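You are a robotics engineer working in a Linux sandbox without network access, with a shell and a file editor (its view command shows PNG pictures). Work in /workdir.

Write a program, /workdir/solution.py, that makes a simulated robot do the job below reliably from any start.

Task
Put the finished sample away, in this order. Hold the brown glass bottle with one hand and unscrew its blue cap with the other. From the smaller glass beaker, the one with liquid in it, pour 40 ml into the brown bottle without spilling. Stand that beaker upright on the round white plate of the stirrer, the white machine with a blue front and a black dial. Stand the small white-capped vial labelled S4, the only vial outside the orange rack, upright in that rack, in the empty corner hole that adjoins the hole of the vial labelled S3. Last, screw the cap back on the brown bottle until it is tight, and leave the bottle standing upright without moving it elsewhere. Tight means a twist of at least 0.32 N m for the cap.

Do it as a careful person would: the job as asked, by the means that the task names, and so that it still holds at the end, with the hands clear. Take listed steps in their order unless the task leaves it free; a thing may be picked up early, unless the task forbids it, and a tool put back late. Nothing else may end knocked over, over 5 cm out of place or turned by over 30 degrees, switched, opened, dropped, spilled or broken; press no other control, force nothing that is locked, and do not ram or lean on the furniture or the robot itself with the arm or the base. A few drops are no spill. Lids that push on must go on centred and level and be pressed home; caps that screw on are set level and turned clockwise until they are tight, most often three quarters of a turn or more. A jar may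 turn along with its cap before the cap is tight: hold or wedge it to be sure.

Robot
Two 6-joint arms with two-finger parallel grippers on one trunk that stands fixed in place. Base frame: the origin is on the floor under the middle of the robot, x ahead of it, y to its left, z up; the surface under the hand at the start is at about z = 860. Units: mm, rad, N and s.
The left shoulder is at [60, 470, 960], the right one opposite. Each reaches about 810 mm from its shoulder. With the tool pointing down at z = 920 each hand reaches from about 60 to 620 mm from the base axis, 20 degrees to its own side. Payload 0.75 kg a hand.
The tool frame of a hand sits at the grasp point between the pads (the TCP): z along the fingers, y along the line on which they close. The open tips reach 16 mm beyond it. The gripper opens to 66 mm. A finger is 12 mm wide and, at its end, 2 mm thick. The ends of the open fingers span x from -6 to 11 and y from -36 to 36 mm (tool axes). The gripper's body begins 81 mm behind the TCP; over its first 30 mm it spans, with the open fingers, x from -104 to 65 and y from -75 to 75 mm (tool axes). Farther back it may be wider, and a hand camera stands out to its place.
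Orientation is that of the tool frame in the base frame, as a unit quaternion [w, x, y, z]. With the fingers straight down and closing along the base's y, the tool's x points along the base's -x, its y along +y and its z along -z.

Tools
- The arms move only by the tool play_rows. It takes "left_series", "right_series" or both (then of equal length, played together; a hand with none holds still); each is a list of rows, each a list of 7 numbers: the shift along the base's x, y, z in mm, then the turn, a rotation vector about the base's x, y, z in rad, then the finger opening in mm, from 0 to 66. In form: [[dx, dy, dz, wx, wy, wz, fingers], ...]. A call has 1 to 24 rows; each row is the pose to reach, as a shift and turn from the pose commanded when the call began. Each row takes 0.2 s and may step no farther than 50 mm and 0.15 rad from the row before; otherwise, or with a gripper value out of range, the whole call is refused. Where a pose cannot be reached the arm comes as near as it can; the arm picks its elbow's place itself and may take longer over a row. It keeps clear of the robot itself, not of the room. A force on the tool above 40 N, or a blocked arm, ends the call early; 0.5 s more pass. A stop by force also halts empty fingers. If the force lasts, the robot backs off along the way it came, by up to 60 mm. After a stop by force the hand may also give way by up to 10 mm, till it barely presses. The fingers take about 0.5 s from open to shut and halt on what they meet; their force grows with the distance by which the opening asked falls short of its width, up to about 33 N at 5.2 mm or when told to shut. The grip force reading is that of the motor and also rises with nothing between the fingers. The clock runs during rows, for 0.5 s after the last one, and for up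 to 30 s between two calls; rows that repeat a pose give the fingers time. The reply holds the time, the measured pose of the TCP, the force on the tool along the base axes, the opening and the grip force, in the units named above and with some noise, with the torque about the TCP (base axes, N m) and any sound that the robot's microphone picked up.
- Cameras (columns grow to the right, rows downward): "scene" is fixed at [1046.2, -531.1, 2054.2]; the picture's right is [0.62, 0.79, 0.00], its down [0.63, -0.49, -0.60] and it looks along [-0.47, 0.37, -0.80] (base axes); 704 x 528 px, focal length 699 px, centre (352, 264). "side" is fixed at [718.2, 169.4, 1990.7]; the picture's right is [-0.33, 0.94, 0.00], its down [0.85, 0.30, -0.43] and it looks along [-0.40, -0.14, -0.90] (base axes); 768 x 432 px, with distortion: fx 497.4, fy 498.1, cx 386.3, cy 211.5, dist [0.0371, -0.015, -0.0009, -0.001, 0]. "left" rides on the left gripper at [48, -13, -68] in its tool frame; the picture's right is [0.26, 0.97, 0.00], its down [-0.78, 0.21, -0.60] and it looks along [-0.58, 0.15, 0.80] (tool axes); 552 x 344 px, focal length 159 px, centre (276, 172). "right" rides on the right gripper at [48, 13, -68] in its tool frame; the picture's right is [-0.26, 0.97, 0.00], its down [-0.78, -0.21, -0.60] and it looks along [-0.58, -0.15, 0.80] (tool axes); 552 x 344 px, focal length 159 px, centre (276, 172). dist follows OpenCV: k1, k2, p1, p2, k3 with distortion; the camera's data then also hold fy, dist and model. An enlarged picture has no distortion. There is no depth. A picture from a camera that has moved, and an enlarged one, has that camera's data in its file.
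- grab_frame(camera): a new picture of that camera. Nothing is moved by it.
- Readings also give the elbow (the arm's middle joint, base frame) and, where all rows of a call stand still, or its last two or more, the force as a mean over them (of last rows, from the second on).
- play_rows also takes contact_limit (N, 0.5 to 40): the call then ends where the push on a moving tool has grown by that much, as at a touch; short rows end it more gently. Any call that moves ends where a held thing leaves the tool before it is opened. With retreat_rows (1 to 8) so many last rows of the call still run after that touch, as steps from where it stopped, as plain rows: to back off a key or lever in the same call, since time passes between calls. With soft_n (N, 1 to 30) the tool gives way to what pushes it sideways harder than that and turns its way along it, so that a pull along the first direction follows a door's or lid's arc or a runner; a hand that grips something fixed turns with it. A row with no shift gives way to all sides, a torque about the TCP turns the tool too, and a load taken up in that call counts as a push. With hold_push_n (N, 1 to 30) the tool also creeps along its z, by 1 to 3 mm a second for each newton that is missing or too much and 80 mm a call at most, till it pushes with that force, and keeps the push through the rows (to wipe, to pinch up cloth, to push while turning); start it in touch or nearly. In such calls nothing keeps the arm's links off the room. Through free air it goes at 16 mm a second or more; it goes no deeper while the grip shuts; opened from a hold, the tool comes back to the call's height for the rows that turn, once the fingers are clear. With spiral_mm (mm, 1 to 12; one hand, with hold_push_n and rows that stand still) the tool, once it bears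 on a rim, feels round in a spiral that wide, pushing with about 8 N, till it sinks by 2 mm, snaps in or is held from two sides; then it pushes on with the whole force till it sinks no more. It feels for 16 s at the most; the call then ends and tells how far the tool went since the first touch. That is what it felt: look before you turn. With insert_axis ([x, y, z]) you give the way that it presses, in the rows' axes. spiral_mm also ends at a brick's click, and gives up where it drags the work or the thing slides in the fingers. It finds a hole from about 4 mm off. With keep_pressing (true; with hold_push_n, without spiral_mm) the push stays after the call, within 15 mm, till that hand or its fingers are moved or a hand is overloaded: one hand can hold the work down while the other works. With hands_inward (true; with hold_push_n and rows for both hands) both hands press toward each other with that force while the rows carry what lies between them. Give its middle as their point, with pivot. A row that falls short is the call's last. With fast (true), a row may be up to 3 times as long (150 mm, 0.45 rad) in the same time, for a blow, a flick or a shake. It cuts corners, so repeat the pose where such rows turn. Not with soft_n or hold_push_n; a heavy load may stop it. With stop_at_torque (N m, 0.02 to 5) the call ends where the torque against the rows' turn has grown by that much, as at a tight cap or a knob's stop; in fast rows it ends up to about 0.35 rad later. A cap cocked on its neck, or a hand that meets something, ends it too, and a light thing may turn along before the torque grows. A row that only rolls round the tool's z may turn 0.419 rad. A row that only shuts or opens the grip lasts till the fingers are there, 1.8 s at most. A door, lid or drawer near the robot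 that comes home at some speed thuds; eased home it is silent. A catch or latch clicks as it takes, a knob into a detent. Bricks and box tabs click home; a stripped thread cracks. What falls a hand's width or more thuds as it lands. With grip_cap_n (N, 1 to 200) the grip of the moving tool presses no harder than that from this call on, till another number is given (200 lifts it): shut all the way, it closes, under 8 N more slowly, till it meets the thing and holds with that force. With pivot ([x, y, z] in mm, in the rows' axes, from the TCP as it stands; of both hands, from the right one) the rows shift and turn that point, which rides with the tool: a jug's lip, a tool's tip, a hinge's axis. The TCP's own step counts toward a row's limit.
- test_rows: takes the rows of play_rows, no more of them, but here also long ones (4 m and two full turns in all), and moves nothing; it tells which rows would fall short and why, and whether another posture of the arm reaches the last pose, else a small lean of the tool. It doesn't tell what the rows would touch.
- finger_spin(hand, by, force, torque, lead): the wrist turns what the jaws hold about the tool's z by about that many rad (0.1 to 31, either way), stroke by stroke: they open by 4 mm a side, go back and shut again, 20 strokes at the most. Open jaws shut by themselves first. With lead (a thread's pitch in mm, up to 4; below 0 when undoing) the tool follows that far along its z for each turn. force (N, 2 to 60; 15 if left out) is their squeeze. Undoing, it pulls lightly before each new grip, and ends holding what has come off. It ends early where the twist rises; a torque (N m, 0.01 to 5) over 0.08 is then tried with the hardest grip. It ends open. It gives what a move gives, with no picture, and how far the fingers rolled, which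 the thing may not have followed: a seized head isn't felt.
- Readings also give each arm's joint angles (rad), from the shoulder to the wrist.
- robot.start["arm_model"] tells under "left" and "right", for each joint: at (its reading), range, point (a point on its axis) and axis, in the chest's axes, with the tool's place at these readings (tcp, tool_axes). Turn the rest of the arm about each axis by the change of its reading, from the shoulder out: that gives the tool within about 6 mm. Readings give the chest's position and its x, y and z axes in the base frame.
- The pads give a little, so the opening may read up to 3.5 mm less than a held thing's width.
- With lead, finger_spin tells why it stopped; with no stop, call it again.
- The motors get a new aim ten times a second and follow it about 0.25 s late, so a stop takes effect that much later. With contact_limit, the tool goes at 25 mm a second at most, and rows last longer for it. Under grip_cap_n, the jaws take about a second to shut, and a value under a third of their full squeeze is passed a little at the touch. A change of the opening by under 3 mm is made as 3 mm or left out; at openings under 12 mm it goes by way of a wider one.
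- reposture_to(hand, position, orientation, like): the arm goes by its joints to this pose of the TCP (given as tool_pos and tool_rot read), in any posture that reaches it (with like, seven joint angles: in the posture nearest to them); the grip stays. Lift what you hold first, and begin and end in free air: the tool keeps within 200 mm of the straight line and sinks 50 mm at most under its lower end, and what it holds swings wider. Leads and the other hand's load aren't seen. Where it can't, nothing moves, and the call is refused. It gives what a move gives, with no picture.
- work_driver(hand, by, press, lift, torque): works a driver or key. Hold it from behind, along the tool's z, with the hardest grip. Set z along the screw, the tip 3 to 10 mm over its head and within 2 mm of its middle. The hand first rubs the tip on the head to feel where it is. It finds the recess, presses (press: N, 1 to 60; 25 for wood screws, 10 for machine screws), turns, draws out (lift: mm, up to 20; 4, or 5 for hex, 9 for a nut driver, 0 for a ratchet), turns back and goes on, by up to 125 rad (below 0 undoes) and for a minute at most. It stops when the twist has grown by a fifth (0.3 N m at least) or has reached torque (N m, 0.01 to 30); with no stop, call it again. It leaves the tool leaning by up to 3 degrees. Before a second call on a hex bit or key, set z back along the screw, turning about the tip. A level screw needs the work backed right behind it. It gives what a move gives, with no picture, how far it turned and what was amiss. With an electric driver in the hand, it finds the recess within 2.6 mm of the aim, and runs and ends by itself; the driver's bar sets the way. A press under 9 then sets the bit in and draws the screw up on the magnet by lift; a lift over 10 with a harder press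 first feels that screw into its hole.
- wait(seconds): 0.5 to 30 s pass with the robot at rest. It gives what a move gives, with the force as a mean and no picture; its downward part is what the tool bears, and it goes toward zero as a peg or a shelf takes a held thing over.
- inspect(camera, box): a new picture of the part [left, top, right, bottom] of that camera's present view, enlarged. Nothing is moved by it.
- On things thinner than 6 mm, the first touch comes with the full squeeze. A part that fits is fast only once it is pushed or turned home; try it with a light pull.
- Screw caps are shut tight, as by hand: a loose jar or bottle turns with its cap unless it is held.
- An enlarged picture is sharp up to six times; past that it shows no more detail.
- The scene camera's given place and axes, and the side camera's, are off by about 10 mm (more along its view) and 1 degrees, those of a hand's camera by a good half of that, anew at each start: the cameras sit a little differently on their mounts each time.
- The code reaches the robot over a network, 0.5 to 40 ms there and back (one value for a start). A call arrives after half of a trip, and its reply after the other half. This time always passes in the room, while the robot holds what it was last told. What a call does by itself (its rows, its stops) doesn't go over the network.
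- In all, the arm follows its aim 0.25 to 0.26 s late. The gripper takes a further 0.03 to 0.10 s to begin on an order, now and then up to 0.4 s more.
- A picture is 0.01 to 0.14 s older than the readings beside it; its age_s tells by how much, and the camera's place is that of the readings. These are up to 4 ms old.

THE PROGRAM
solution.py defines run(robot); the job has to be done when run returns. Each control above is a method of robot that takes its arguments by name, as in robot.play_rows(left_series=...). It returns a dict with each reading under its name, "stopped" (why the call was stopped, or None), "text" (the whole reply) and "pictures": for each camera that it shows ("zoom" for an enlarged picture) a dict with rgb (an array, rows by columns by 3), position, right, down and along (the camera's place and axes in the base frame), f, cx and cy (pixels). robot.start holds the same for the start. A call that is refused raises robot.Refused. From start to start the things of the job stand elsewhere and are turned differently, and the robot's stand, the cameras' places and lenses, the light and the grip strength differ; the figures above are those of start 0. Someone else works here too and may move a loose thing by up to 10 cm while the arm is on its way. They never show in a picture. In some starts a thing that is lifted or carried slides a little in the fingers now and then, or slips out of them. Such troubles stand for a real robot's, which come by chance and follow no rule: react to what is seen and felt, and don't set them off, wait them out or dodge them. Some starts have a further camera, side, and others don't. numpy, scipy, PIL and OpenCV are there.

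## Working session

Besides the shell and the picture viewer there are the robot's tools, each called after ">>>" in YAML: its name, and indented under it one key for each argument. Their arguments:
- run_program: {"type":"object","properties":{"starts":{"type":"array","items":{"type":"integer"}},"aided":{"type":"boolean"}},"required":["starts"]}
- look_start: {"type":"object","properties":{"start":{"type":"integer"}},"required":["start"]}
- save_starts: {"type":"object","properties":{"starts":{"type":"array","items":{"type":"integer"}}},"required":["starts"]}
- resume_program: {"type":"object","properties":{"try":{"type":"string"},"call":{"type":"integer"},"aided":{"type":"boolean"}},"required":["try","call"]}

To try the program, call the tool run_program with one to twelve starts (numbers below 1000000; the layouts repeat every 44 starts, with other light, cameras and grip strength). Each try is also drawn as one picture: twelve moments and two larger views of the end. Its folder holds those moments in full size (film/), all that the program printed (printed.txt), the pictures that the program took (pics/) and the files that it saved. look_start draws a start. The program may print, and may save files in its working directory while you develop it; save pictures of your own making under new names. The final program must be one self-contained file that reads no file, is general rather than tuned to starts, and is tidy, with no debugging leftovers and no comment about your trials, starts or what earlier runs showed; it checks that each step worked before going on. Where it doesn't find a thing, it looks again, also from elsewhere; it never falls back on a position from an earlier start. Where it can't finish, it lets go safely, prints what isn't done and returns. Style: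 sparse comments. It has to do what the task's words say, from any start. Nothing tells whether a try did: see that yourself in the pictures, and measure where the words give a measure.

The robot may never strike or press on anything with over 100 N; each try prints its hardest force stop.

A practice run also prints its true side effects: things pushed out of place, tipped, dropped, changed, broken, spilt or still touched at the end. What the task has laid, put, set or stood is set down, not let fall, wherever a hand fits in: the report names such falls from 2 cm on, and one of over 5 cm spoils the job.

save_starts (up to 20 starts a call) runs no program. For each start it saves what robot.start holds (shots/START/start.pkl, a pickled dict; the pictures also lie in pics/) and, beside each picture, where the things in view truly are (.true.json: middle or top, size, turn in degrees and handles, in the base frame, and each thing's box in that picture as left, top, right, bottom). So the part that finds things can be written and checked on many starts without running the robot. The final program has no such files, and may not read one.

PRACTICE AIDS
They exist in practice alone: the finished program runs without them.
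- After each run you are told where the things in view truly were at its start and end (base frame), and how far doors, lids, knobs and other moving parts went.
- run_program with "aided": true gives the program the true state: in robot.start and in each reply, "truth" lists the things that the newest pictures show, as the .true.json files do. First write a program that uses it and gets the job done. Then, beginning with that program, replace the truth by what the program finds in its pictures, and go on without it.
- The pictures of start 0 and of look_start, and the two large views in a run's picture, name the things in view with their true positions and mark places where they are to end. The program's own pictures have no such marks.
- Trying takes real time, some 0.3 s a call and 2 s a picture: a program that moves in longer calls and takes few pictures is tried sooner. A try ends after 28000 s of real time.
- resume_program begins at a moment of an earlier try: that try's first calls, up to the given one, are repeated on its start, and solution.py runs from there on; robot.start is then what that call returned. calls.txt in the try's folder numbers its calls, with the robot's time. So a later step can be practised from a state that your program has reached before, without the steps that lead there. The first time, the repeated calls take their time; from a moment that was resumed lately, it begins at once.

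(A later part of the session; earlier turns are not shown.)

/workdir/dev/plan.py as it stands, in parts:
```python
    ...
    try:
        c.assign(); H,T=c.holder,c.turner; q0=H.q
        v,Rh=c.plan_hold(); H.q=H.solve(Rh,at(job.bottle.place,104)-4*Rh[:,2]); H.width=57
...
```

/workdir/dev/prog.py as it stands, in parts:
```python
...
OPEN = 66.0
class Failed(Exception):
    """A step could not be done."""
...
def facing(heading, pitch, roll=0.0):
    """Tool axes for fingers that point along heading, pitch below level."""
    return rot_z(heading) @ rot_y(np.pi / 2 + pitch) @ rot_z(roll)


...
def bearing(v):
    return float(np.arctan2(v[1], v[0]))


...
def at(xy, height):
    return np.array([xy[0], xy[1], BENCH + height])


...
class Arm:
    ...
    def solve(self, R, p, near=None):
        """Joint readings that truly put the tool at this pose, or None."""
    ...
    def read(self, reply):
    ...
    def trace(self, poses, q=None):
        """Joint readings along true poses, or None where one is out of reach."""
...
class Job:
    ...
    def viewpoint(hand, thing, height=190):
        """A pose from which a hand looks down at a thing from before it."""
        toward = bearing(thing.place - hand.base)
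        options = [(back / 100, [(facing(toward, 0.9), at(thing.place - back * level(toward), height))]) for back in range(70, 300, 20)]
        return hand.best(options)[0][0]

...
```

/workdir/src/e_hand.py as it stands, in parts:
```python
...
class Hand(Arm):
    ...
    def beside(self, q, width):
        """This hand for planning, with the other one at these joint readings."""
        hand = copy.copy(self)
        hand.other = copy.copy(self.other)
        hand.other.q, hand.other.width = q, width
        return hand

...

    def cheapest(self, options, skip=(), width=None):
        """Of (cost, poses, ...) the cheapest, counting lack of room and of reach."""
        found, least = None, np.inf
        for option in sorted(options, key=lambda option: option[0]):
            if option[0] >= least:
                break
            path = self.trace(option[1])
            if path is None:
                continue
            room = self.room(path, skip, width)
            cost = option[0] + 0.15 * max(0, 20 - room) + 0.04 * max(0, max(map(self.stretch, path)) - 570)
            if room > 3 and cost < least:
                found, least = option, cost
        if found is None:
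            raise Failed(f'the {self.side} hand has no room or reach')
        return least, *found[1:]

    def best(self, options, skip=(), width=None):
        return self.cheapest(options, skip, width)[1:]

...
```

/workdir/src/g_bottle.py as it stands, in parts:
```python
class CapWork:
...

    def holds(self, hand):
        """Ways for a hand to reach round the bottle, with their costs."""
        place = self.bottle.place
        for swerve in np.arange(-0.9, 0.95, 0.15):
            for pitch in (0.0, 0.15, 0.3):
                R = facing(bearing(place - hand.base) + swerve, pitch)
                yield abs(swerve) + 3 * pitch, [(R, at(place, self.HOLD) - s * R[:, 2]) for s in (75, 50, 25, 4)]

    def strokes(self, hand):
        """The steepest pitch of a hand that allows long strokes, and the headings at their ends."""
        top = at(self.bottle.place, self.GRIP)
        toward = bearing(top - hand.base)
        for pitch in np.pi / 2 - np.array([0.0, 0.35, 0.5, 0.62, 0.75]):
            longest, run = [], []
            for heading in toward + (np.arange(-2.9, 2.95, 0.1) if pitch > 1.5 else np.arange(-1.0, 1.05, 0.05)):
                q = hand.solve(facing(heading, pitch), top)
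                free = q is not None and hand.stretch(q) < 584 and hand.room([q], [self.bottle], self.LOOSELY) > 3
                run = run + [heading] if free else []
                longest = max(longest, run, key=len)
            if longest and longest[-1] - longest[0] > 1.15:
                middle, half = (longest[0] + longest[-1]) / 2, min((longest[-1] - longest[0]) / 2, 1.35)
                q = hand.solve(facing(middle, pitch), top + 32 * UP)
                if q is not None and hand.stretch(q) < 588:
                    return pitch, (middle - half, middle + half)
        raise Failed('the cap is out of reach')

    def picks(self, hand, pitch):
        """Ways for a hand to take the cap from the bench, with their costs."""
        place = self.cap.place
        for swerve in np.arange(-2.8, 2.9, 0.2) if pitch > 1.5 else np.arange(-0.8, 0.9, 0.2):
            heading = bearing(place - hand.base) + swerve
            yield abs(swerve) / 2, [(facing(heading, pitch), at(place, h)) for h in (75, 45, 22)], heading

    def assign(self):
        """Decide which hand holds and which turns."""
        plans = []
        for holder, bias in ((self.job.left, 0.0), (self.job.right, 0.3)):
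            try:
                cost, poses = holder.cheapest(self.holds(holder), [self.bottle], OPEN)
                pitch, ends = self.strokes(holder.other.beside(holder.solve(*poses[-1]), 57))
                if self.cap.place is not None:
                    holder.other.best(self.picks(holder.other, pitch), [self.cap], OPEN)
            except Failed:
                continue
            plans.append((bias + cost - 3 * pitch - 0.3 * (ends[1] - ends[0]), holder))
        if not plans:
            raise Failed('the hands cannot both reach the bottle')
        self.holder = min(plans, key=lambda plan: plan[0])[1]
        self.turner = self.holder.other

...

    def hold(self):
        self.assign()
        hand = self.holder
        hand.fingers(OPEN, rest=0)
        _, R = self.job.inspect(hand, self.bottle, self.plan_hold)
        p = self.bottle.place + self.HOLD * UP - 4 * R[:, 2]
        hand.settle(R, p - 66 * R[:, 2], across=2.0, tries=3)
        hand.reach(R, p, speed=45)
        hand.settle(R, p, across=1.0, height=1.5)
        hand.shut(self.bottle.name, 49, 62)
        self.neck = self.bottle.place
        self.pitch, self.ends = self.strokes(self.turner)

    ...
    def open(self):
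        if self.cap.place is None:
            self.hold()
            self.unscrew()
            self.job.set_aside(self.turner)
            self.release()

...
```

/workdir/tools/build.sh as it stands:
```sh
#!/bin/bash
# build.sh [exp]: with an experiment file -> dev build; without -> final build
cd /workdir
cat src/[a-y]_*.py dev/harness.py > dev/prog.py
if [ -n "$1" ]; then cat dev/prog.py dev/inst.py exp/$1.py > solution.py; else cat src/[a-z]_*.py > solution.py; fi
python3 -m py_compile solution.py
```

```bash
cd /workdir; python3 - <<'EOF'
s=open('src/e_hand.py').read()
a=s.index("    def cheapest("); b=s.index("    def best(")
s=s[:a]+'''    def cost(self, poses, skip=(), width=None):
        """What lack of room and of reach at these poses counts for."""
        path = self.trace(poses)
        room = 0 if path is None else self.room(path, skip, width)
        if room < 3:
            return np.inf
        return 0.1 * max(0, 20 - room) + 0.2 * max(0, 10 - room) + 0.04 * max(0, max(map(self.stretch, path)) - 570)

    def cheapest(self, options, skip=(), width=None):
        """Of (cost, poses, ...) the cheapest, with its whole cost."""
        found, least = None, np.inf
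        for option in sorted(options, key=lambda option: option[0]):
            if option[0] >= least:
                break
            cost = option[0] + self.cost(option[1], skip, width)
            if cost < least:
                found, least = option, cost
        if found is None:
            raise Failed(f'the {self.side} hand has no room or reach')
        return least, *found[1:]

'''+s[b:]
open('src/e_hand.py','w').write(s)
s=open('src/g_bottle.py').read()
a=s.index("    def holds("); b=s.index("    def strokes(")
s=s[:a]+s[b:]
s=s.replace("np.array([0.0, 0.35, 0.5, 0.62, 0.75])","np.array([0.0, 0.2, 0.35, 0.5, 0.62, 0.75])").replace("self.LOOSELY) > 3","self.LOOSELY) > 2")
a=s.index("    def assign("); b=s.index("    def hold(")
s=s[:a]+'''    def plan(self, holder):
        """Cost and poses of the best way for this hand to reach round the bottle and leave room for the other."""
        place, ways = self.bottle.place, []
        for swerve in np.arange(-0.9, 0.95, 0.15):
            for pitch in (0.0, 0.15, 0.3, 0.4):
                R = facing(bearing(place - holder.base) + swerve, pitch)
                poses = [(R, at(place, self.HOLD) - s * R[:, 2]) for s in (75, 50, 25, 4)]
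                ways.append((0.7 * abs(swerve) + 2 * pitch + holder.cost(poses, [self.bottle], OPEN), poses))
        least, best = np.inf, None
        for cost, poses in sorted(ways, key=lambda way: way[0])[:14]:
            if cost >= least:
                break
            try:
                pitch, ends = self.strokes(holder.other.beside(holder.solve(*poses[-1]), 57))
                if self.cap.place is not None:
                    holder.other.best(self.picks(holder.other, pitch), [self.cap], OPEN)
            except Failed:
                continue
            cost += 3 * (np.pi / 2 - pitch) + 0.7 * (2.7 - ends[1] + ends[0])
            if cost < least:
                least, best = cost, poses
        return least, best

    def plan_hold(self):
        _, poses = self.plan(self.holder)
        if poses is None:
            raise Failed('the hands cannot both reach the bottle')
        return [self.job.viewpoint(self.holder, self.bottle), poses[0]], poses[0][0]

'''+s[b:]
s=s.replace('''        self.assign()
        hand = self.holder
''','''        hand = self.holder = min(self.job.hands, key=lambda hand: self.plan(hand)[0])
        self.turner = hand.other
''')
open('src/g_bottle.py','w').write(s)
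s=open('dev/plan.py').read()
s=s.replace("c.assign(); H,T=c.holder,c.turner;","H=c.holder=min(job.hands,key=lambda h:c.plan(h)[0]); T=c.turner=H.other;")
open('dev/plan.py','w').write(s)
EOF
tools/build.sh f1; cd dev; python3 plan.py $(seq 0 43)
```

```text
0 | d393 | left hold sw0.00 p-0.00 rm46 | lean0.00 -1.3..1.4 | pour sw0.15 side0.00 dir-0.00 rm27 st510 q3 0.0 q4 0.8 | vial p0.8 sw0.20/0.20 | 2s
1 | d511 | left hold sw0.00 p-0.00 rm36 | lean0.00 -1.3..1.4 | pour sw0.00 side0.25 dir0.75 rm20 st564 q3 0.5 q4 1.0 | vial p0.9 sw0.20/0.20 | 3s
2 | d515 | left hold sw0.75 p-0.00 rm24 | lean0.00 -1.3..1.4 | pour sw0.00 side0.25 dir0.75 rm20 st568 q3 0.5 q4 1.1 | vial p0.8 sw0.20/0.20 | 2s
3 | d462 | left hold sw0.45 p-0.00 rm22 | lean0.00 -1.3..1.4 | pour sw0.00 side0.00 dir0.30 rm27 st571 q3 0.2 q4 0.9 | vial p0.9 sw0.20/0.20 | 2s
4 | d537 | left hold sw0.15 p-0.00 rm26 | lean0.20 -1.0..1.0 | pour sw0.00 side0.25 dir1.05 rm20 st569 q3 0.6 q4 1.3 | vial p0.9 sw0.20/0.20 | 10s
5 | d369 | left hold sw0.15 p-0.00 rm27 | lean0.00 -1.3..1.4 | pour sw0.00 side0.00 dir-0.00 rm27 st490 q3 0.0 q4 0.9 | vial p0.8 sw0.20/0.20 | 1s
6 | d535 | left hold sw0.45 p-0.00 rm14 | lean0.20 -0.6..1.0 | pour sw0.00 side0.25 dir1.05 rm20 st568 q3 0.6 q4 1.3 | vial p0.8 sw0.20/0.20 | 9s
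7 | d394 | left hold sw0.30 p-0.00 rm24 | lean0.00 -1.3..1.4 | pour sw0.00 side0.00 dir-0.00 rm27 st511 q3 0.0 q4 0.8 | vial p0.8 sw0.20/0.20 | 1s
8 | d422 | left hold sw0.00 p-0.00 rm47 | lean0.00 -1.3..1.4 | pour sw0.00 side0.00 dir-0.00 rm27 st536 q3 0.0 q4 0.8 | vial p0.9 sw0.20/0.20 | 1s
9 | d514 | left hold sw0.00 p-0.00 rm29 | lean0.00 -1.3..1.4 | pour sw0.00 side0.25 dir0.75 rm20 st568 q3 0.5 q4 1.1 | vial p0.9 sw0.20/0.20 | 4s
10 | d441 | left hold sw0.00 p-0.00 rm47 | lean0.00 -1.3..1.4 | pour sw0.00 side0.00 dir-0.00 rm27 st554 q3 0.0 q4 0.8 | vial p0.9 sw0.20/0.20 | 3s
11 | d593 | right hold sw0.00 p-0.00 rm47 | lean0.50 -0.9..0.4 | pour sw0.00 side-0.50 dir-1.05 rm13 st568 q3 0.6 q4 1.2 | vial p0.9 sw0.20/0.20 | 11s
12 | d462 | left hold sw0.00 p-0.00 rm47 | lean0.00 -1.3..1.4 | pour sw0.00 side0.00 dir-0.30 rm27 st570 q3 0.2 q4 0.9 | vial p0.9 sw0.20/0.20 | 3s
13 | d605 | right hold sw-0.15 p-0.00 rm36 | lean0.62 -1.0..0.2 | pour sw0.00 side0.50 dir1.05 rm13 st578 q3 0.6 q4 1.3 | vial p0.9 sw0.20/0.20 | 11s
14 | d580 | right hold sw0.00 p-0.00 rm47 | lean0.20 -1.0..1.0 | pour sw0.00 side-0.50 dir-0.90 rm13 st563 q3 0.7 q4 1.1 | vial p0.9 sw0.20/-0.30 | 8s
15 | d506 | left hold sw0.00 p-0.00 rm33 | lean0.00 -1.3..1.4 | pour sw0.00 side0.25 dir0.60 rm20 st569 q3 0.5 q4 1.0 | vial p0.9 sw0.20/0.20 | 4s
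16 | d562 | left hold sw0.15 p-0.00 rm23 | lean0.20 -0.7..0.8 | pour sw0.00 side-0.50 dir-0.60 rm13 st571 q3 0.7 q4 0.9 | vial p0.9 sw0.20/0.20 | 12s
17 | d440 | left hold sw0.15 p-0.00 rm28 | lean0.00 -1.3..1.4 | pour sw0.45 side0.25 dir-0.00 rm20 st543 q3 0.3 q4 0.8 | vial p0.6 sw0.20/0.20 | 2s
18 | d607 | right hold sw0.00 p0.15 rm35 | lean0.75 -0.9..0.4 | pour sw0.00 side0.50 dir1.05 rm13 st580 q3 0.6 q4 1.3 | vial p0.9 sw0.20/0.20 | 10s
19 | d489 | left hold sw0.00 p-0.00 rm47 | lean0.00 -1.3..1.4 | pour sw0.00 side0.25 dir0.45 rm20 st563 q3 0.5 q4 0.9 | vial p0.9 sw0.20/0.20 | 3s
20 | d516 | left hold sw0.75 p-0.00 rm24 | lean0.00 -1.3..1.4 | pour sw0.00 side0.25 dir0.75 rm20 st570 q3 0.5 q4 1.1 | vial p0.8 sw0.20/0.20 | 2s
21 | d517 | left hold sw0.60 p-0.00 rm22 | lean0.00 -1.3..1.4 | pour sw0.00 side-0.25 dir-0.75 rm20 st570 q3 0.5 q4 1.1 | vial p0.8 sw0.20/0.20 | 2s
22 | d461 | left hold sw0.45 p-0.00 rm22 | lean0.00 -1.3..1.4 | pour sw0.00 side0.00 dir0.15 rm27 st571 q3 0.1 q4 0.9 | vial p0.9 sw0.20/0.20 | 3s
23 | d448 | left hold sw0.30 p-0.00 rm28 | lean0.00 -1.3..1.4 | pour sw-0.15 side-0.25 dir-0.00 rm20 st550 q3 0.3 q4 0.8 | vial p0.9 sw0.20/0.20 | 4s
24 | d469 | left hold sw0.00 p-0.00 rm47 | lean0.00 -1.3..1.4 | pour sw0.00 side-0.25 dir-0.00 rm20 st569 q3 0.3 q4 0.8 | vial p0.9 sw0.20/0.20 | 2s
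25 | d387 | left hold sw0.00 p-0.00 rm35 | lean0.00 -1.3..1.4 | pour sw0.00 side0.00 dir-0.00 rm27 st506 q3 0.0 q4 0.9 | vial p0.9 sw0.20/0.20 | 1s
26 | d441 | left hold sw0.00 p-0.00 rm43 | lean0.00 -1.3..1.4 | pour sw0.30 side0.00 dir-0.00 rm27 st553 q3 0.0 q4 0.8 | vial p0.8 sw0.20/0.20 | 1s
27 | d535 | left hold sw0.00 p-0.00 rm25 | lean0.20 -1.0..1.0 | pour sw0.00 side0.25 dir1.05 rm20 st567 q3 0.6 q4 1.3 | vial p0.9 sw0.20/0.20 | 9s
28 | d366 | left hold sw0.00 p-0.00 rm46 | lean0.00 -1.3..1.4 | pour sw0.15 side0.00 dir-0.00 rm27 st487 q3 0.0 q4 0.9 | vial p0.9 sw0.20/0.20 | 1s
29 | d508 | left hold sw0.60 p-0.00 rm24 | lean0.00 -1.3..1.4 | pour sw-0.15 side-0.50 dir-0.15 rm13 st562 q3 0.6 q4 0.8 | vial p0.8 sw0.20/0.20 | 1s
30 | d493 | left hold sw0.45 p-0.00 rm23 | lean0.00 -1.3..1.4 | pour sw0.00 side0.25 dir0.45 rm20 st567 q3 0.5 q4 0.9 | vial p0.8 sw0.20/0.20 | 1s
31 | d571 | left hold sw-0.45 p-0.00 rm10 | lean0.35 -0.7..1.0 | pour sw0.00 side0.50 dir0.75 rm13 st566 q3 0.7 q4 1.0 | vial p0.8 sw0.20/0.20 | 10s
32 | d539 | left hold sw0.45 p-0.00 rm24 | lean0.20 -0.7..1.0 | pour sw0.00 side0.25 dir1.05 rm20 st570 q3 0.6 q4 1.3 | vial p0.9 sw0.20/0.20 | 8s
33 | d509 | left hold sw0.00 p-0.00 rm31 | lean0.00 -1.3..1.4 | pour sw0.00 side0.25 dir0.75 rm20 st562 q3 0.5 q4 1.0 | vial p0.9 sw0.20/0.20 | 4s
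34 | d514 | left hold sw0.00 p-0.00 rm33 | lean0.00 -1.3..1.4 | pour sw0.00 side0.25 dir0.75 rm20 st567 q3 0.5 q4 1.1 | vial p0.9 sw0.20/0.20 | 4s
35 | d406 | left hold sw0.30 p-0.00 rm22 | lean0.00 -1.3..1.4 | pour sw0.15 side0.00 dir-0.00 rm27 st522 q3 0.0 q4 0.8 | vial p0.8 sw0.20/0.20 | 1s
36 | d431 | left hold sw0.30 p-0.00 rm24 | lean0.00 -1.3..1.4 | pour sw0.00 side0.00 dir-0.00 rm27 st545 q3 0.0 q4 0.8 | vial p0.9 sw0.20/0.20 | 1s
37 | d475 | left hold sw0.00 p-0.00 rm23 | lean0.00 -1.3..1.4 | pour sw0.00 side0.25 dir0.15 rm20 st567 q3 0.4 q4 0.8 | vial p0.8 sw0.20/0.20 | 2s
38 | d492 | left hold sw0.15 p-0.00 rm26 | lean0.00 -1.3..1.4 | pour sw0.00 side0.25 dir0.45 rm20 st566 q3 0.5 q4 0.9 | vial p0.9 sw0.20/0.20 | 2s
39 | d523 | left hold sw0.00 p-0.00 rm26 | lean0.20 -1.0..1.0 | pour sw0.00 side0.25 dir0.90 rm20 st566 q3 0.6 q4 1.2 | vial p0.9 sw0.20/0.20 | 14s
40 | d535 | left hold sw0.00 p-0.00 rm21 | lean0.20 -1.0..1.0 | pour sw0.00 side0.25 dir1.05 rm20 st568 q3 0.6 q4 1.3 | vial p0.9 sw0.20/0.20 | 11s
41 | d485 | left hold sw0.30 p-0.00 rm24 | lean0.00 -1.3..1.4 | pour sw0.00 side0.25 dir0.30 rm20 st568 q3 0.4 q4 0.8 | vial p0.8 sw0.20/0.20 | 3s
42 | d502 | left hold sw0.00 p-0.00 rm36 | lean0.00 -1.3..1.4 | pour sw0.00 side0.25 dir0.60 rm20 st566 q3 0.5 q4 1.0 | vial p0.9 sw0.20/0.20 | 3s
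43 | d520 | left hold sw0.15 p-0.00 rm22 | lean0.00 -1.3..1.4 | pour sw0.30 side0.25 dir0.90 rm20 st563 q3 0.6 q4 1.2 | vial p0.6 sw0.20/0.20 | 2s
```

>>> run_program:
  starts: [88,94,99,106,119,93,131,102]
  aided: true

```text
start 88: the program ran to its end; ended at 544 s after 292 calls; force stops 0; side effects: beaker tipped; spilled 32 ml or g; beaker is still touched; beaker was dropped, not set down; something was spilt; picture: runs/024_start88/film.png
truly, at the start (base frame, mm): lab bottle middle [338.0, -192.0, 928.0], turned -178.0 degrees; small beaker middle [437.0, -277.0, 896.0], turned 143.0 degrees; stirrer plate top [700.0, -220.0, 930.0], turned -90.0 degrees; sample vial middle [400.0, 0.0, 888.0], turned -90.0 degrees; vial rack back third hole top [583.0, 34.0, 864.0], turned -87.0 degrees; cap middle [338.0, -192.0, 989.0], turned -178.0 degrees; fluorescence detector zero key middle [601.0, 540.0, 992.0], slid to -0.0 (shut 0.0, open 1.0); fluorescence detector ex key middle [600.0, 560.0, 999.0], slid to -0.0 (shut 0.0, open 1.0); fluorescence detector read key middle [601.0, 540.0, 961.0], slid to -0.0 (shut 0.0, open 1.0); fluorescence detector ok key middle [600.0, 568.0, 953.0], slid to -0.0 (shut 0.0, open 1.0); vial cap middle [400.0, 0.0, 914.0], turned -90.0 degrees; medium beaker middle [535.0, -210.0, 907.0], turned -70.0 degrees; cell lid middle [694.0, 411.0, 1059.0], turned to -0.0 degrees (shut 0.0, open 120.0); bottle cap middle [650.0, -95.0, 1023.0], turned -90.0 degrees; glass syringe middle [537.0, 274.0, 865.0], turned 86.0 degrees; sponge middle [525.0, -350.0, 873.0]
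truly, at the end (base frame, mm): lab bottle middle [340.0, -188.0, 928.0], turned -174.0 degrees; small beaker middle [212.0, -236.0, 851.0], turned -34.0 degrees; stirrer plate top [700.0, -220.0, 930.0], turned -90.0 degrees; sample vial middle [400.0, 0.0, 888.0], turned -90.0 degrees; vial rack back third hole top [583.0, 34.0, 864.0], turned -87.0 degrees; cap middle [328.0, -461.0, 873.0], turned -115.0 degrees; measuring cylinder middle [540.0, -540.0, 985.0], turned -90.0 degrees; fluorescence detector zero key middle [601.0, 540.0, 992.0], slid to -0.0 (shut 0.0, open 1.0); fluorescence detector ex key middle [600.0, 560.0, 999.0], slid to -0.0 (shut 0.0, open 1.0); sponge middle [525.0, -350.0, 873.0]; fluorescence detector read key middle [601.0, 540.0, 961.0], slid to -0.0 (shut 0.0, open 1.0); mixer cup middle [630.0, -430.0, 951.0], slid to -0.0 (shut 0.0, open 4.0); fluorescence detector ok key middle [600.0, 568.0, 953.0], slid to -0.0 (shut 0.0, open 1.0); cell lid middle [694.0, 411.0, 1059.0], turned to -0.0 degrees (shut 0.0, open 120.0); medium beaker middle [535.0, -210.0, 907.0], turned -70.0 degrees; vortex mixer middle [630.0, -430.0, 899.0], turned -95.0 degrees
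truly, parts that move: fluorescence detector zero key slides from 0 (shut) to 1 (open) mm: -0 at the start, -0 to -0 on the way, -0 at the end; fluorescence detector ex key slides from 0 (shut) to 1 (open) mm: -0 at the start, -0 to -0 on the way, -0 at the end; fluorescence detector read key slides from 0 (shut) to 1 (open) mm: -0 at the start, -0 to -0 on the way, -0 at the end; fluorescence detector ok key slides from 0 (shut) to 1 (open) mm: -0 at the start, -0 to -0 on the way, -0 at the end; cell lid turns from 0 (shut) to 120 (open) degrees: -0 at the start, -0 to -0 on the way, -0 at the end; stirrer dial turns from 0 (shut) to 180 (open) degrees: 0 at the start, 0 to 0 on the way, 0 at the end; mixer cup slides from 0 (shut) to 4 (open) mm: -0 at the start, -0 to -0 on the way, -0 at the end; spare eject button slides from 0 (shut) to 2 (open) mm: -0 at the start, -0 to -0 on the way, -0 at the end
FAIL pour 179 Failed('the right hand is held up')
While withdrawing: the right hand is held up.
searched brown bottle 193
FAIL pour 235 Failed('the small beaker is not to be found')
FAIL pour 290 Failed('the small beaker is not to be found')

start 94: the program ran to its end; ended at 250 s after 109 calls; force stops 0; side effects: none; picture: runs/024_start94/film.png
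truly, at the start (base frame, mm): lab bottle middle [439.0, -91.0, 928.0], turned -41.0 degrees; small beaker middle [441.0, -309.0, 896.0], turned -90.0 degrees; stirrer plate top [700.0, -220.0, 930.0], turned -90.0 degrees; sample vial middle [400.0, 0.0, 888.0], turned -90.0 degrees; vial rack back third hole top [583.0, 34.0, 864.0], turned -87.0 degrees; cap middle [439.0, -91.0, 989.0], turned -41.0 degrees; fluorescence detector zero key middle [601.0, 540.0, 992.0], slid to -0.0 (shut 0.0, open 1.0); fluorescence detector digit three key middle [600.0, 577.0, 999.0], slid to -0.0 (shut 0.0, open 1.0); fluorescence detector read key middle [601.0, 540.0, 961.0], slid to -0.0 (shut 0.0, open 1.0); fluorescence detector ok key middle [600.0, 568.0, 953.0], slid to -0.0 (shut 0.0, open 1.0); vial cap middle [400.0, 0.0, 914.0], turned -90.0 degrees; medium beaker middle [535.0, -210.0, 907.0], turned -70.0 degrees; cell lid middle [694.0, 411.0, 1059.0], turned to -0.0 degrees (shut 0.0, open 120.0); bottle cap middle [650.0, -95.0, 1023.0], turned -90.0 degrees; glass syringe middle [537.0, 274.0, 865.0], turned 86.0 degrees; sponge middle [525.0, -350.0, 873.0]
truly, at the end (base frame, mm): lab bottle middle [439.0, -91.0, 928.0], turned -44.0 degrees; small beaker middle [441.0, -309.0, 896.0], turned -90.0 degrees; stirrer plate top [700.0, -220.0, 930.0], turned -90.0 degrees; sample vial middle [400.0, 0.0, 888.0], turned -90.0 degrees; vial rack back third hole top [583.0, 34.0, 864.0], turned -87.0 degrees; measuring cylinder middle [540.0, -540.0, 985.0], turned -90.0 degrees; fluorescence detector zero key middle [601.0, 540.0, 992.0], slid to -0.0 (shut 0.0, open 1.0); fluorescence detector digit three key middle [600.0, 577.0, 999.0], slid to -0.0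 (shut 0.0, open 1.0); sponge middle [525.0, -350.0, 873.0]; fluorescence detector read key middle [601.0, 540.0, 961.0], slid to -0.0 (shut 0.0, open 1.0); fluorescence detector ok key middle [600.0, 568.0, 953.0], slid to -0.0 (shut 0.0, open 1.0); mixer cup middle [630.0, -430.0, 951.0], slid to -0.0 (shut 0.0, open 4.0); cell lid middle [694.0, 411.0, 1059.0], turned to -0.0 degrees (shut 0.0, open 120.0); cap middle [439.0, -91.0, 989.0], turned -44.0 degrees; medium beaker middle [535.0, -210.0, 907.0], turned -70.0 degrees; glass syringe middle [537.0, 274.0, 865.0], turned 86.0 degrees
truly, parts that move: fluorescence detector zero key slides from 0 (shut) to 1 (open) mm: -0 at the start, -0 to -0 on the way, -0 at the end; fluorescence detector digit three key slides from 0 (shut) to 1 (open) mm: -0 at the start, -0 to -0 on the way, -0 at the end; fluorescence detector read key slides from 0 (shut) to 1 (open) mm: -0 at the start, -0 to -0 on the way, -0 at the end; fluorescence detector ok key slides from 0 (shut) to 1 (open) mm: -0 at the start, -0 to -0 on the way, -0 at the end; cell lid turns from 0 (shut) to 120 (open) degrees: -0 at the start, -0 to -0 on the way, -0 at the end; stirrer dial turns from 0 (shut) to 180 (open) degrees: 0 at the start, 0 to 0 on the way, 0 at the end; mixer cup slides from 0 (shut) to 4 (open) mm: -0 at the start, -0 to -0 on the way, -0 at the end; spare eject button slides from 0 (shut) to 2 (open) mm: -0 at the start, -0 to -0 on the way, -0 at the end
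FAIL open 66 Failed('the cap is out of reach')
FAIL open 84 Failed('the cap is out of reach')
FAIL open 102 Failed('the cap is out of reach')

start 99: the program ran to its end; ended at 808 s after 469 calls; force stops 0; side effects: none; picture: runs/024_start99/film.png
truly, at the start (base frame, mm): lab bottle middle [425.0, -2.0, 928.0], turned -142.0 degrees; small beaker middle [435.0, -213.0, 896.0], turned -28.0 degrees; stirrer plate top [700.0, -120.0, 930.0], turned -90.0 degrees; sample vial middle [400.0, 100.0, 888.0], turned -90.0 degrees; vial rack back third hole top [583.0, 134.0, 864.0], turned -87.0 degrees; measuring cylinder middle [540.0, -440.0, 985.0], turned -90.0 degrees; jar lid middle [535.0, -620.0, 929.0], turned -100.0 degrees; weighing dish middle [538.0, -535.0, 871.0], turned -90.0 degrees; fluorescence detector zero key middle [601.0, 641.0, 992.0], slid to -0.0 (shut 0.0, open 1.0); salt jar middle [535.0, -620.0, 896.0], turned -100.0 degrees; glass syringe middle [537.0, 374.0, 865.0], turned 86.0 degrees; fluorescence detector read key middle [601.0, 641.0, 961.0], slid to -0.0 (shut 0.0, open 1.0); cell lid middle [694.0, 511.0, 1059.0], turned to -0.0 degrees (shut 0.0, open 120.0); bottle cap middle [560.0, -735.0, 983.0], turned -80.0 degrees; mixer cup middle [630.0, -330.0, 951.0], slid to -0.0 (shut 0.0, open 4.0); fluorescence detector ok key middle [600.0, 669.0, 953.0], slid to -0.0 (shut 0.0, open 1.0)
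truly, at the end (base frame, mm): lab bottle middle [425.0, 2.0, 928.0], turned -134.0 degrees; small beaker middle [701.0, -118.0, 966.0], turned -41.0 degrees; stirrer plate top [700.0, -120.0, 930.0], turned -90.0 degrees; sample vial middle [585.0, 133.0, 892.0], turned -75.0 degrees; vial rack back third hole top [583.0, 134.0, 864.0], turned -87.0 degrees; measuring cylinder middle [540.0, -440.0, 985.0], turned -90.0 degrees; jar lid middle [535.0, -620.0, 929.0], turned -100.0 degrees; glass syringe middle [537.0, 374.0, 865.0], turned 86.0 degrees; weighing dish middle [538.0, -535.0, 871.0], turned -90.0 degrees; syringe plunger middle [531.0, 296.0, 865.0], slid to -0.0 (shut 0.0, open 60.0); vial cap middle [537.0, 216.0, 918.0], turned -100.0 degrees; fluorescence detector zero key middle [601.0, 641.0, 992.0], slid to -0.0 (shut 0.0, open 1.0); mixer cup middle [630.0, -330.0, 951.0], slid to -0.0 (shut 0.0, open 4.0); sealed reference cell middle [608.0, 389.0, 891.0], turned -94.0 degrees; salt jar middle [535.0, -620.0, 896.0], turned -100.0 degrees; sealed reference cell middle [606.0, 363.0, 891.0], turned -94.0 degrees
truly, parts that move: fluorescence detector zero key slides from 0 (shut) to 1 (open) mm: -0 at the start, -0 to -0 on the way, -0 at the end; fluorescence detector read key slides from 0 (shut) to 1 (open) mm: -0 at the start, -0 to -0 on the way, -0 at the end; cell lid turns from 0 (shut) to 120 (open) degrees: -0 at the start, -0 to -0 on the way, -0 at the end; mixer cup slides from 0 (shut) to 4 (open) mm: -0 at the start, -0 to -0 on the way, -0 at the end; fluorescence detector ok key slides from 0 (shut) to 1 (open) mm: -0 at the start, -0 to -0 on the way, -0 at the end; syringe plunger slides from 0 (shut) to 60 (open) mm: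 -0 at the start, -0 to -0 on the way, -0 at the end; stirrer dial turns from 0 (shut) to 180 (open) degrees: 0 at the start, 0 to 0 on the way, 0 at the end; spare eject button slides from 0 (shut) to 2 (open) mm: -0 at the start, -0 to -0 on the way, -0 at the end
FAIL close 342 Failed('the cap does not go over the neck')
DONE [55.7, 20.0, 16.2]

start 106: the program ran to its end; ended at 246 s after 105 calls; force stops 0; side effects: none; picture: runs/024_start106/film.png
truly, at the start (base frame, mm): lab bottle middle [424.0, 16.0, 928.0], turned 171.0 degrees; small beaker middle [365.0, -187.0, 896.0], turned 100.0 degrees; stirrer plate top [700.0, -120.0, 930.0], turned -90.0 degrees; sample vial middle [400.0, 100.0, 888.0], turned -90.0 degrees; vial rack back third hole top [583.0, 134.0, 864.0], turned -87.0 degrees; measuring cylinder middle [540.0, -440.0, 985.0], turned -90.0 degrees; jar lid middle [535.0, -620.0, 929.0], turned -100.0 degrees; weighing dish middle [538.0, -535.0, 871.0], turned -90.0 degrees; fluorescence detector zero key middle [601.0, 641.0, 992.0], slid to -0.0 (shut 0.0, open 1.0); salt jar middle [535.0, -620.0, 896.0], turned -100.0 degrees; glass syringe middle [537.0, 374.0, 865.0], turned 86.0 degrees; fluorescence detector digit three key middle [600.0, 677.0, 999.0], slid to -0.0 (shut 0.0, open 1.0); fluorescence detector read key middle [601.0, 641.0, 961.0], slid to -0.0 (shut 0.0, open 1.0); cell lid middle [694.0, 511.0, 1059.0], turned to -0.0 degrees (shut 0.0, open 120.0); bottle cap middle [560.0, -735.0, 983.0], turned -80.0 degrees; fluorescence detector ok key middle [600.0, 669.0, 953.0], slid to -0.0 (shut 0.0, open 1.0)
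truly, at the end (base frame, mm): lab bottle middle [424.0, 17.0, 928.0], turned 168.0 degrees; small beaker middle [365.0, -187.0, 896.0], turned 100.0 degrees; stirrer plate top [700.0, -120.0, 930.0], turned -90.0 degrees; sample vial middle [400.0, 100.0, 888.0], turned -90.0 degrees; vial rack back third hole top [583.0, 134.0, 864.0], turned -87.0 degrees; measuring cylinder middle [540.0, -440.0, 985.0], turned -90.0 degrees; jar lid middle [535.0, -620.0, 929.0], turned -100.0 degrees; glass syringe middle [537.0, 374.0, 865.0], turned 86.0 degrees; weighing dish middle [538.0, -535.0, 871.0], turned -90.0 degrees; syringe plunger middle [531.0, 296.0, 865.0], slid to -0.0 (shut 0.0, open 60.0); vial cap middle [537.0, 216.0, 918.0], turned -100.0 degrees; fluorescence detector zero key middle [601.0, 641.0, 992.0], slid to -0.0 (shut 0.0, open 1.0); sealed reference cell middle [608.0, 389.0, 891.0], turned -94.0 degrees; mixer cup middle [630.0, -330.0, 951.0], slid to -0.0 (shut 0.0, open 4.0); sealed reference cell middle [606.0, 363.0, 891.0], turned -94.0 degrees; salt jar middle [535.0, -620.0, 896.0], turned -100.0 degrees
truly, parts that move: fluorescence detector zero key slides from 0 (shut) to 1 (open) mm: -0 at the start, -0 to -0 on the way, -0 at the end; fluorescence detector digit three key slides from 0 (shut) to 1 (open) mm: -0 at the start, -0 to -0 on the way, -0 at the end; fluorescence detector read key slides from 0 (shut) to 1 (open) mm: -0 at the start, -0 to -0 on the way, -0 at the end; cell lid turns from 0 (shut) to 120 (open) degrees: -0 at the start, -0 to -0 on the way, -0 at the end; fluorescence detector ok key slides from 0 (shut) to 1 (open) mm: -0 at the start, -0 to -0 on the way, -0 at the end; mixer cup slides from 0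 (shut) to 4 (open) mm: -0 at the start, -0 to -0 on the way, -0 at the end; stirrer dial turns from 0 (shut) to 180 (open) degrees: 0 at the start, 0 to 0 on the way, 0 at the end; spare eject button slides from 0 (shut) to 2 (open) mm: -0 at the start, -0 to -0 on the way, -0 at the end
FAIL open 69 Failed('the cap is out of reach')
FAIL open 84 Failed('the cap is out of reach')
FAIL open 100 Failed('the cap is out of reach')

start 119: the program ran to its end; ended at 485 s after 246 calls; force stops 0; side effects: none; picture: runs/024_start119/film.png
truly, at the start (base frame, mm): lab bottle middle [471.0, -73.0, 928.0], turned -95.0 degrees; small beaker middle [437.0, -286.0, 896.0], turned 69.0 degrees; stirrer plate top [700.0, -220.0, 930.0], turned -90.0 degrees; sample vial middle [400.0, 0.0, 888.0], turned -90.0 degrees; vial rack back third hole top [583.0, 34.0, 864.0], turned -87.0 degrees; cap middle [471.0, -73.0, 989.0], turned -95.0 degrees; fluorescence detector zero key middle [601.0, 540.0, 992.0], slid to -0.0 (shut 0.0, open 1.0); fluorescence detector ex key middle [600.0, 560.0, 999.0], slid to -0.0 (shut 0.0, open 1.0); fluorescence detector read key middle [601.0, 540.0, 961.0], slid to -0.0 (shut 0.0, open 1.0); vial cap middle [400.0, 0.0, 914.0], turned -90.0 degrees; fluorescence detector ok key middle [600.0, 568.0, 953.0], slid to -0.0 (shut 0.0, open 1.0); medium beaker middle [535.0, -210.0, 907.0], turned -70.0 degrees; cell lid middle [694.0, 411.0, 1059.0], turned to -0.0 degrees (shut 0.0, open 120.0); bottle cap middle [650.0, -95.0, 1023.0], turned -90.0 degrees; sponge middle [525.0, -350.0, 873.0]; glass syringe middle [537.0, 274.0, 865.0], turned 86.0 degrees
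truly, at the end (base frame, mm): lab bottle middle [472.0, -76.0, 928.0], turned -93.0 degrees; small beaker middle [437.0, -286.0, 896.0], turned 69.0 degrees; stirrer plate top [700.0, -220.0, 930.0], turned -90.0 degrees; sample vial middle [400.0, 0.0, 888.0], turned -90.0 degrees; vial rack back third hole top [583.0, 34.0, 864.0], turned -87.0 degrees; measuring cylinder middle [540.0, -540.0, 985.0], turned -90.0 degrees; fluorescence detector zero key middle [601.0, 540.0, 992.0], slid to -0.0 (shut 0.0, open 1.0); fluorescence detector ex key middle [600.0, 560.0, 999.0], slid to -0.0 (shut 0.0, open 1.0); fluorescence detector read key middle [601.0, 540.0, 961.0], slid to -0.0 (shut 0.0, open 1.0); sponge middle [525.0, -350.0, 873.0]; fluorescence detector ok key middle [600.0, 568.0, 953.0], slid to -0.0 (shut 0.0, open 1.0); mixer cup middle [630.0, -430.0, 951.0], slid to -0.0 (shut 0.0, open 4.0); cell lid middle [694.0, 411.0, 1059.0], turned to -0.0 degrees (shut 0.0, open 120.0); glass syringe middle [537.0, 274.0, 865.0], turned 86.0 degrees; medium beaker middle [535.0, -210.0, 907.0], turned -70.0 degrees; vortex mixer middle [630.0, -430.0, 899.0], turned -95.0 degrees
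truly, parts that move: fluorescence detector zero key slides from 0 (shut) to 1 (open) mm: -0 at the start, -0 to -0 on the way, -0 at the end; fluorescence detector ex key slides from 0 (shut) to 1 (open) mm: -0 at the start, -0 to -0 on the way, -0 at the end; fluorescence detector read key slides from 0 (shut) to 1 (open) mm: -0 at the start, -0 to -0 on the way, -0 at the end; fluorescence detector ok key slides from 0 (shut) to 1 (open) mm: -0 at the start, -0 to -0 on the way, -0 at the end; cell lid turns from 0 (shut) to 120 (open) degrees: -0 at the start, -0 to -0 on the way, -0 at the end; stirrer dial turns from 0 (shut) to 180 (open) degrees: 0 at the start, 0 to 0 on the way, 0 at the end; mixer cup slides from 0 (shut) to 4 (open) mm: -0 at the start, -0 to -0 on the way, -0 at the end; spare eject button slides from 0 (shut) to 2 (open) mm: -0 at the start, -0 to -0 on the way, -0 at the end
FAIL open 205 Failed('the cap does not come off')
FAIL open 223 Failed('the cap is out of reach')
FAIL open 241 Failed('the cap is out of reach')

start 93: the program ran to its end; ended at 539 s after 309 calls; force stops 1, the hardest at 40 N; side effects: none; picture: runs/024_start93/film.png
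truly, at the start (base frame, mm): lab bottle middle [329.0, -216.0, 928.0], turned 31.0 degrees; small beaker middle [371.0, -355.0, 896.0], turned -53.0 degrees; stirrer plate top [650.0, -270.0, 930.0], turned -90.0 degrees; sample vial middle [350.0, -50.0, 888.0], turned -90.0 degrees; vial rack back third hole top [533.0, -16.0, 864.0], turned -87.0 degrees; cap middle [329.0, -216.0, 989.0], turned 31.0 degrees; fluorescence detector ex key middle [550.0, 510.0, 999.0], slid to -0.0 (shut 0.0, open 1.0); fluorescence detector digit three key middle [550.0, 527.0, 999.0], slid to -0.0 (shut 0.0, open 1.0); fluorescence detector zero key middle [551.0, 490.0, 992.0], slid to -0.0 (shut 0.0, open 1.0); fluorescence detector digit two key middle [549.0, 544.0, 999.0], slid to -0.0 (shut 0.0, open 1.0); fluorescence detector digit one key middle [549.0, 560.0, 999.0], slid to -0.0 (shut 0.0, open 1.0); fluorescence detector digit six key middle [550.0, 527.0, 984.0], slid to -0.0 (shut 0.0, open 1.0); fluorescence detector read key middle [551.0, 490.0, 961.0], slid to -0.0 (shut 0.0, open 1.0); fluorescence detector ok key middle [550.0, 518.0, 953.0], slid to -0.0 (shut 0.0, open 1.0); medium beaker middle [485.0, -260.0, 907.0], turned -70.0 degrees; cell lid middle [644.0, 361.0, 1059.0], turned to -0.0 degrees (shut 0.0, open 120.0)
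truly, at the end (base frame, mm): lab bottle middle [320.0, -202.0, 928.0], turned 46.0 degrees; small beaker middle [371.0, -355.0, 896.0], turned -53.0 degrees; stirrer plate top [650.0, -270.0, 930.0], turned -90.0 degrees; sample vial middle [350.0, -50.0, 888.0], turned -90.0 degrees; vial rack back third hole top [533.0, -16.0, 864.0], turned -87.0 degrees; cap middle [320.0, -202.0, 993.0], turned -72.0 degrees; fluorescence detector ex key middle [550.0, 510.0, 999.0], slid to -0.0 (shut 0.0, open 1.0); fluorescence detector zero key middle [551.0, 490.0, 992.0], slid to -0.0 (shut 0.0, open 1.0); fluorescence detector digit three key middle [550.0, 527.0, 999.0], slid to -0.0 (shut 0.0, open 1.0); measuring cylinder middle [490.0, -590.0, 985.0], turned -90.0 degrees; fluorescence detector digit two key middle [549.0, 544.0, 999.0], slid to -0.0 (shut 0.0, open 1.0); fluorescence detector digit six key middle [550.0, 527.0, 984.0], slid to -0.0 (shut 0.0, open 1.0); fluorescence detector digit one key middle [549.0, 560.0, 999.0], slid to -0.0 (shut 0.0, open 1.0); sponge middle [475.0, -400.0, 873.0]; fluorescence detector read key middle [551.0, 490.0, 961.0], slid to -0.0 (shut 0.0, open 1.0); fluorescence detector ok key middle [550.0, 518.0, 953.0], slid to -0.0 (shut 0.0, open 1.0)
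truly, parts that move: fluorescence detector ex key slides from 0 (shut) to 1 (open) mm: -0 at the start, -0 to -0 on the way, -0 at the end; fluorescence detector digit three key slides from 0 (shut) to 1 (open) mm: -0 at the start, -0 to -0 on the way, -0 at the end; fluorescence detector zero key slides from 0 (shut) to 1 (open) mm: -0 at the start, -0 to -0 on the way, -0 at the end; fluorescence detector digit two key slides from 0 (shut) to 1 (open) mm: -0 at the start, -0 to -0 on the way, -0 at the end; fluorescence detector digit one key slides from 0 (shut) to 1 (open) mm: -0 at the start, -0 to -0 on the way, -0 at the end; fluorescence detector digit six key slides from 0 (shut) to 1 (open) mm: -0 at the start, -0 to -0 on the way, -0 at the end; fluorescence detector read key slides from 0 (shut) to 1 (open) mm: -0 at the start, -0 to -0 on the way, -0 at the end; fluorescence detector ok key slides from 0 (shut) to 1 (open) mm: -0 at the start, -0 to -0 on the way, -0 at the end
FAIL open 128 Failed('the fingers shut to 36 mm on the blue cap')
FAIL open 227 Failed('the fingers shut to 41 mm on the blue cap')
searched brown bottle 264
searched brown bottle 294
FAIL open 306 Failed('the fingers shut to 49 mm on the brown bottle')

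start 131: the program ran to its end; ended at 509 s after 295 calls; force stops 3, the hardest at 40 N; side effects: reagent tipped; reagent was pushed out of place; picture: runs/024_start131/film.png
truly, at the start (base frame, mm): lab bottle middle [413.0, -87.0, 928.0], turned 138.0 degrees; small beaker middle [429.0, -295.0, 896.0], turned -170.0 degrees; stirrer plate top [750.0, -220.0, 930.0], turned -90.0 degrees; sample vial middle [450.0, 0.0, 888.0], turned -90.0 degrees; vial rack back third hole top [633.0, 34.0, 864.0], turned -87.0 degrees; cap middle [413.0, -87.0, 989.0], turned 138.0 degrees; fluorescence detector zero key middle [651.0, 541.0, 992.0], slid to -0.0 (shut 0.0, open 1.0); vial cap middle [450.0, 0.0, 914.0], turned -90.0 degrees; fluorescence detector read key middle [651.0, 541.0, 961.0], slid to -0.0 (shut 0.0, open 1.0); fluorescence detector ok key middle [650.0, 569.0, 953.0], slid to -0.0 (shut 0.0, open 1.0); medium beaker middle [585.0, -210.0, 907.0], turned -70.0 degrees
truly, at the end (base frame, mm): lab bottle middle [390.0, -77.0, 895.0], turned -157.0 degrees; small beaker middle [429.0, -295.0, 896.0], turned -170.0 degrees; stirrer plate top [750.0, -220.0, 930.0], turned -90.0 degrees; sample vial middle [450.0, 0.0, 888.0], turned -90.0 degrees; vial rack back third hole top [633.0, 34.0, 864.0], turned -87.0 degrees; measuring cylinder middle [590.0, -540.0, 985.0], turned -90.0 degrees; fluorescence detector zero key middle [651.0, 541.0, 992.0], slid to -0.0 (shut 0.0, open 1.0); sponge middle [575.0, -350.0, 873.0]; fluorescence detector read key middle [651.0, 541.0, 961.0], slid to -0.0 (shut 0.0, open 1.0); fluorescence detector ok key middle [650.0, 569.0, 953.0], slid to -0.0 (shut 0.0, open 1.0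); mixer cup middle [680.0, -430.0, 951.0], slid to -0.0 (shut 0.0, open 4.0); glass syringe middle [587.0, 274.0, 865.0], turned 86.0 degrees; medium beaker middle [585.0, -210.0, 907.0], turned -70.0 degrees; cell lid middle [744.0, 411.0, 1059.0], turned to -0.0 degrees (shut 0.0, open 120.0); weighing dish middle [588.0, -635.0, 871.0], turned -90.0 degrees; vortex mixer middle [680.0, -430.0, 899.0], turned -95.0 degrees
truly, parts that move: fluorescence detector zero key slides from 0 (shut) to 1 (open) mm: -0 at the start, -0 to -0 on the way, -0 at the end; fluorescence detector read key slides from 0 (shut) to 1 (open) mm: -0 at the start, -0 to -0 on the way, -0 at the end; fluorescence detector ok key slides from 0 (shut) to 1 (open) mm: -0 at the start, -0 to -0 on the way, -0 at the end; mixer cup slides from 0 (shut) to 4 (open) mm: -0 at the start, -0 to -0 on the way, -0 at the end; stirrer dial turns from 0 (shut) to 180 (open) degrees: 0 at the start, 0 to 0 on the way, 0 at the end; syringe plunger slides from 0 (shut) to 60 (open) mm: -0 at the start, -0 to -0 on the way, -0 at the end; spare eject button slides from 0 (shut) to 2 (open) mm: -0 at the start, -0 to -0 on the way, -0 at the end; spare computer power button slides from 0 (shut) to 2 (open) mm: -0 at the start, -0 to -0 on the way, -0 at the end
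FAIL open 110 Failed('the fingers shut to 0 mm on the blue cap')
searched brown bottle 128
FAIL open 249 Failed('the fingers shut to 24 mm on the blue cap')
FAIL open 293 Failed('the brown bottle is not to be found')

start 102: the program ran to its end; ended at 754 s after 437 calls; force stops 0; side effects: none; picture: runs/024_start102/film.png
truly, at the start (base frame, mm): lab bottle middle [358.0, 28.0, 928.0], turned -110.0 degrees; small beaker middle [430.0, -183.0, 896.0], turned -81.0 degrees; stirrer plate top [700.0, -120.0, 930.0], turned -90.0 degrees; sample vial middle [400.0, 100.0, 888.0], turned -90.0 degrees; vial rack back third hole top [583.0, 134.0, 864.0], turned -87.0 degrees; measuring cylinder middle [540.0, -440.0, 985.0], turned -90.0 degrees; jar lid middle [535.0, -620.0, 929.0], turned -100.0 degrees; weighing dish middle [538.0, -535.0, 871.0], turned -90.0 degrees; fluorescence detector zero key middle [601.0, 641.0, 992.0], slid to -0.0 (shut 0.0, open 1.0); salt jar middle [535.0, -620.0, 896.0], turned -100.0 degrees; glass syringe middle [537.0, 374.0, 865.0], turned 86.0 degrees; fluorescence detector read key middle [601.0, 641.0, 961.0], slid to -0.0 (shut 0.0, open 1.0); bottle cap middle [560.0, -735.0, 983.0], turned -80.0 degrees; cell lid middle [694.0, 511.0, 1059.0], turned to -0.0 degrees (shut 0.0, open 120.0); mixer cup middle [630.0, -330.0, 951.0], slid to -0.0 (shut 0.0, open 4.0); syringe plunger middle [531.0, 296.0, 865.0], slid to -0.0 (shut 0.0, open 60.0)
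truly, at the end (base frame, mm): lab bottle middle [361.0, 27.0, 928.0], turned -108.0 degrees; small beaker middle [699.0, -118.0, 966.0], turned -103.0 degrees; stirrer plate top [700.0, -120.0, 930.0], turned -90.0 degrees; sample vial middle [583.0, 134.0, 892.0], turned -47.0 degrees; vial rack back third hole top [583.0, 134.0, 864.0], turned -87.0 degrees; measuring cylinder middle [540.0, -440.0, 985.0], turned -90.0 degrees; jar lid middle [535.0, -620.0, 929.0], turned -100.0 degrees; glass syringe middle [537.0, 374.0, 865.0], turned 86.0 degrees; weighing dish middle [538.0, -535.0, 871.0], turned -90.0 degrees; mixer cup middle [630.0, -330.0, 951.0], slid to -0.0 (shut 0.0, open 4.0); syringe plunger middle [531.0, 296.0, 865.0], slid to -0.0 (shut 0.0, open 60.0); vial cap middle [537.0, 216.0, 918.0], turned -100.0 degrees; salt jar middle [535.0, -620.0, 896.0], turned -100.0 degrees; fluorescence detector zero key middle [601.0, 641.0, 992.0], slid to -0.0 (shut 0.0, open 1.0); sponge middle [525.0, -250.0, 873.0]; sealed reference cell middle [608.0, 389.0, 891.0], turned -94.0 degrees
truly, parts that move: fluorescence detector zero key slides from 0 (shut) to 1 (open) mm: -0 at the start, -0 to -0 on the way, -0 at the end; fluorescence detector read key slides from 0 (shut) to 1 (open) mm: -0 at the start, -0 to -0 on the way, -0 at the end; cell lid turns from 0 (shut) to 120 (open) degrees: -0 at the start, -0 to -0 on the way, -0 at the end; mixer cup slides from 0 (shut) to 4 (open) mm: -0 at the start, -0 to -0 on the way, -0 at the end; syringe plunger slides from 0 (shut) to 60 (open) mm: -0 at the start, -0 to -0 on the way, -0 at the end; fluorescence detector ok key slides from 0 (shut) to 1 (open) mm: -0 at the start, -0 to -0 on the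 way, -0 at the end; stirrer dial turns from 0 (shut) to 180 (open) degrees: 0 at the start, 0 to 0 on the way, 0 at the end; spare eject button slides from 0 (shut) to 2 (open) mm: -0 at the start, -0 to -0 on the way, -0 at the end
DONE [54.6, 26.6, 9.1]
```

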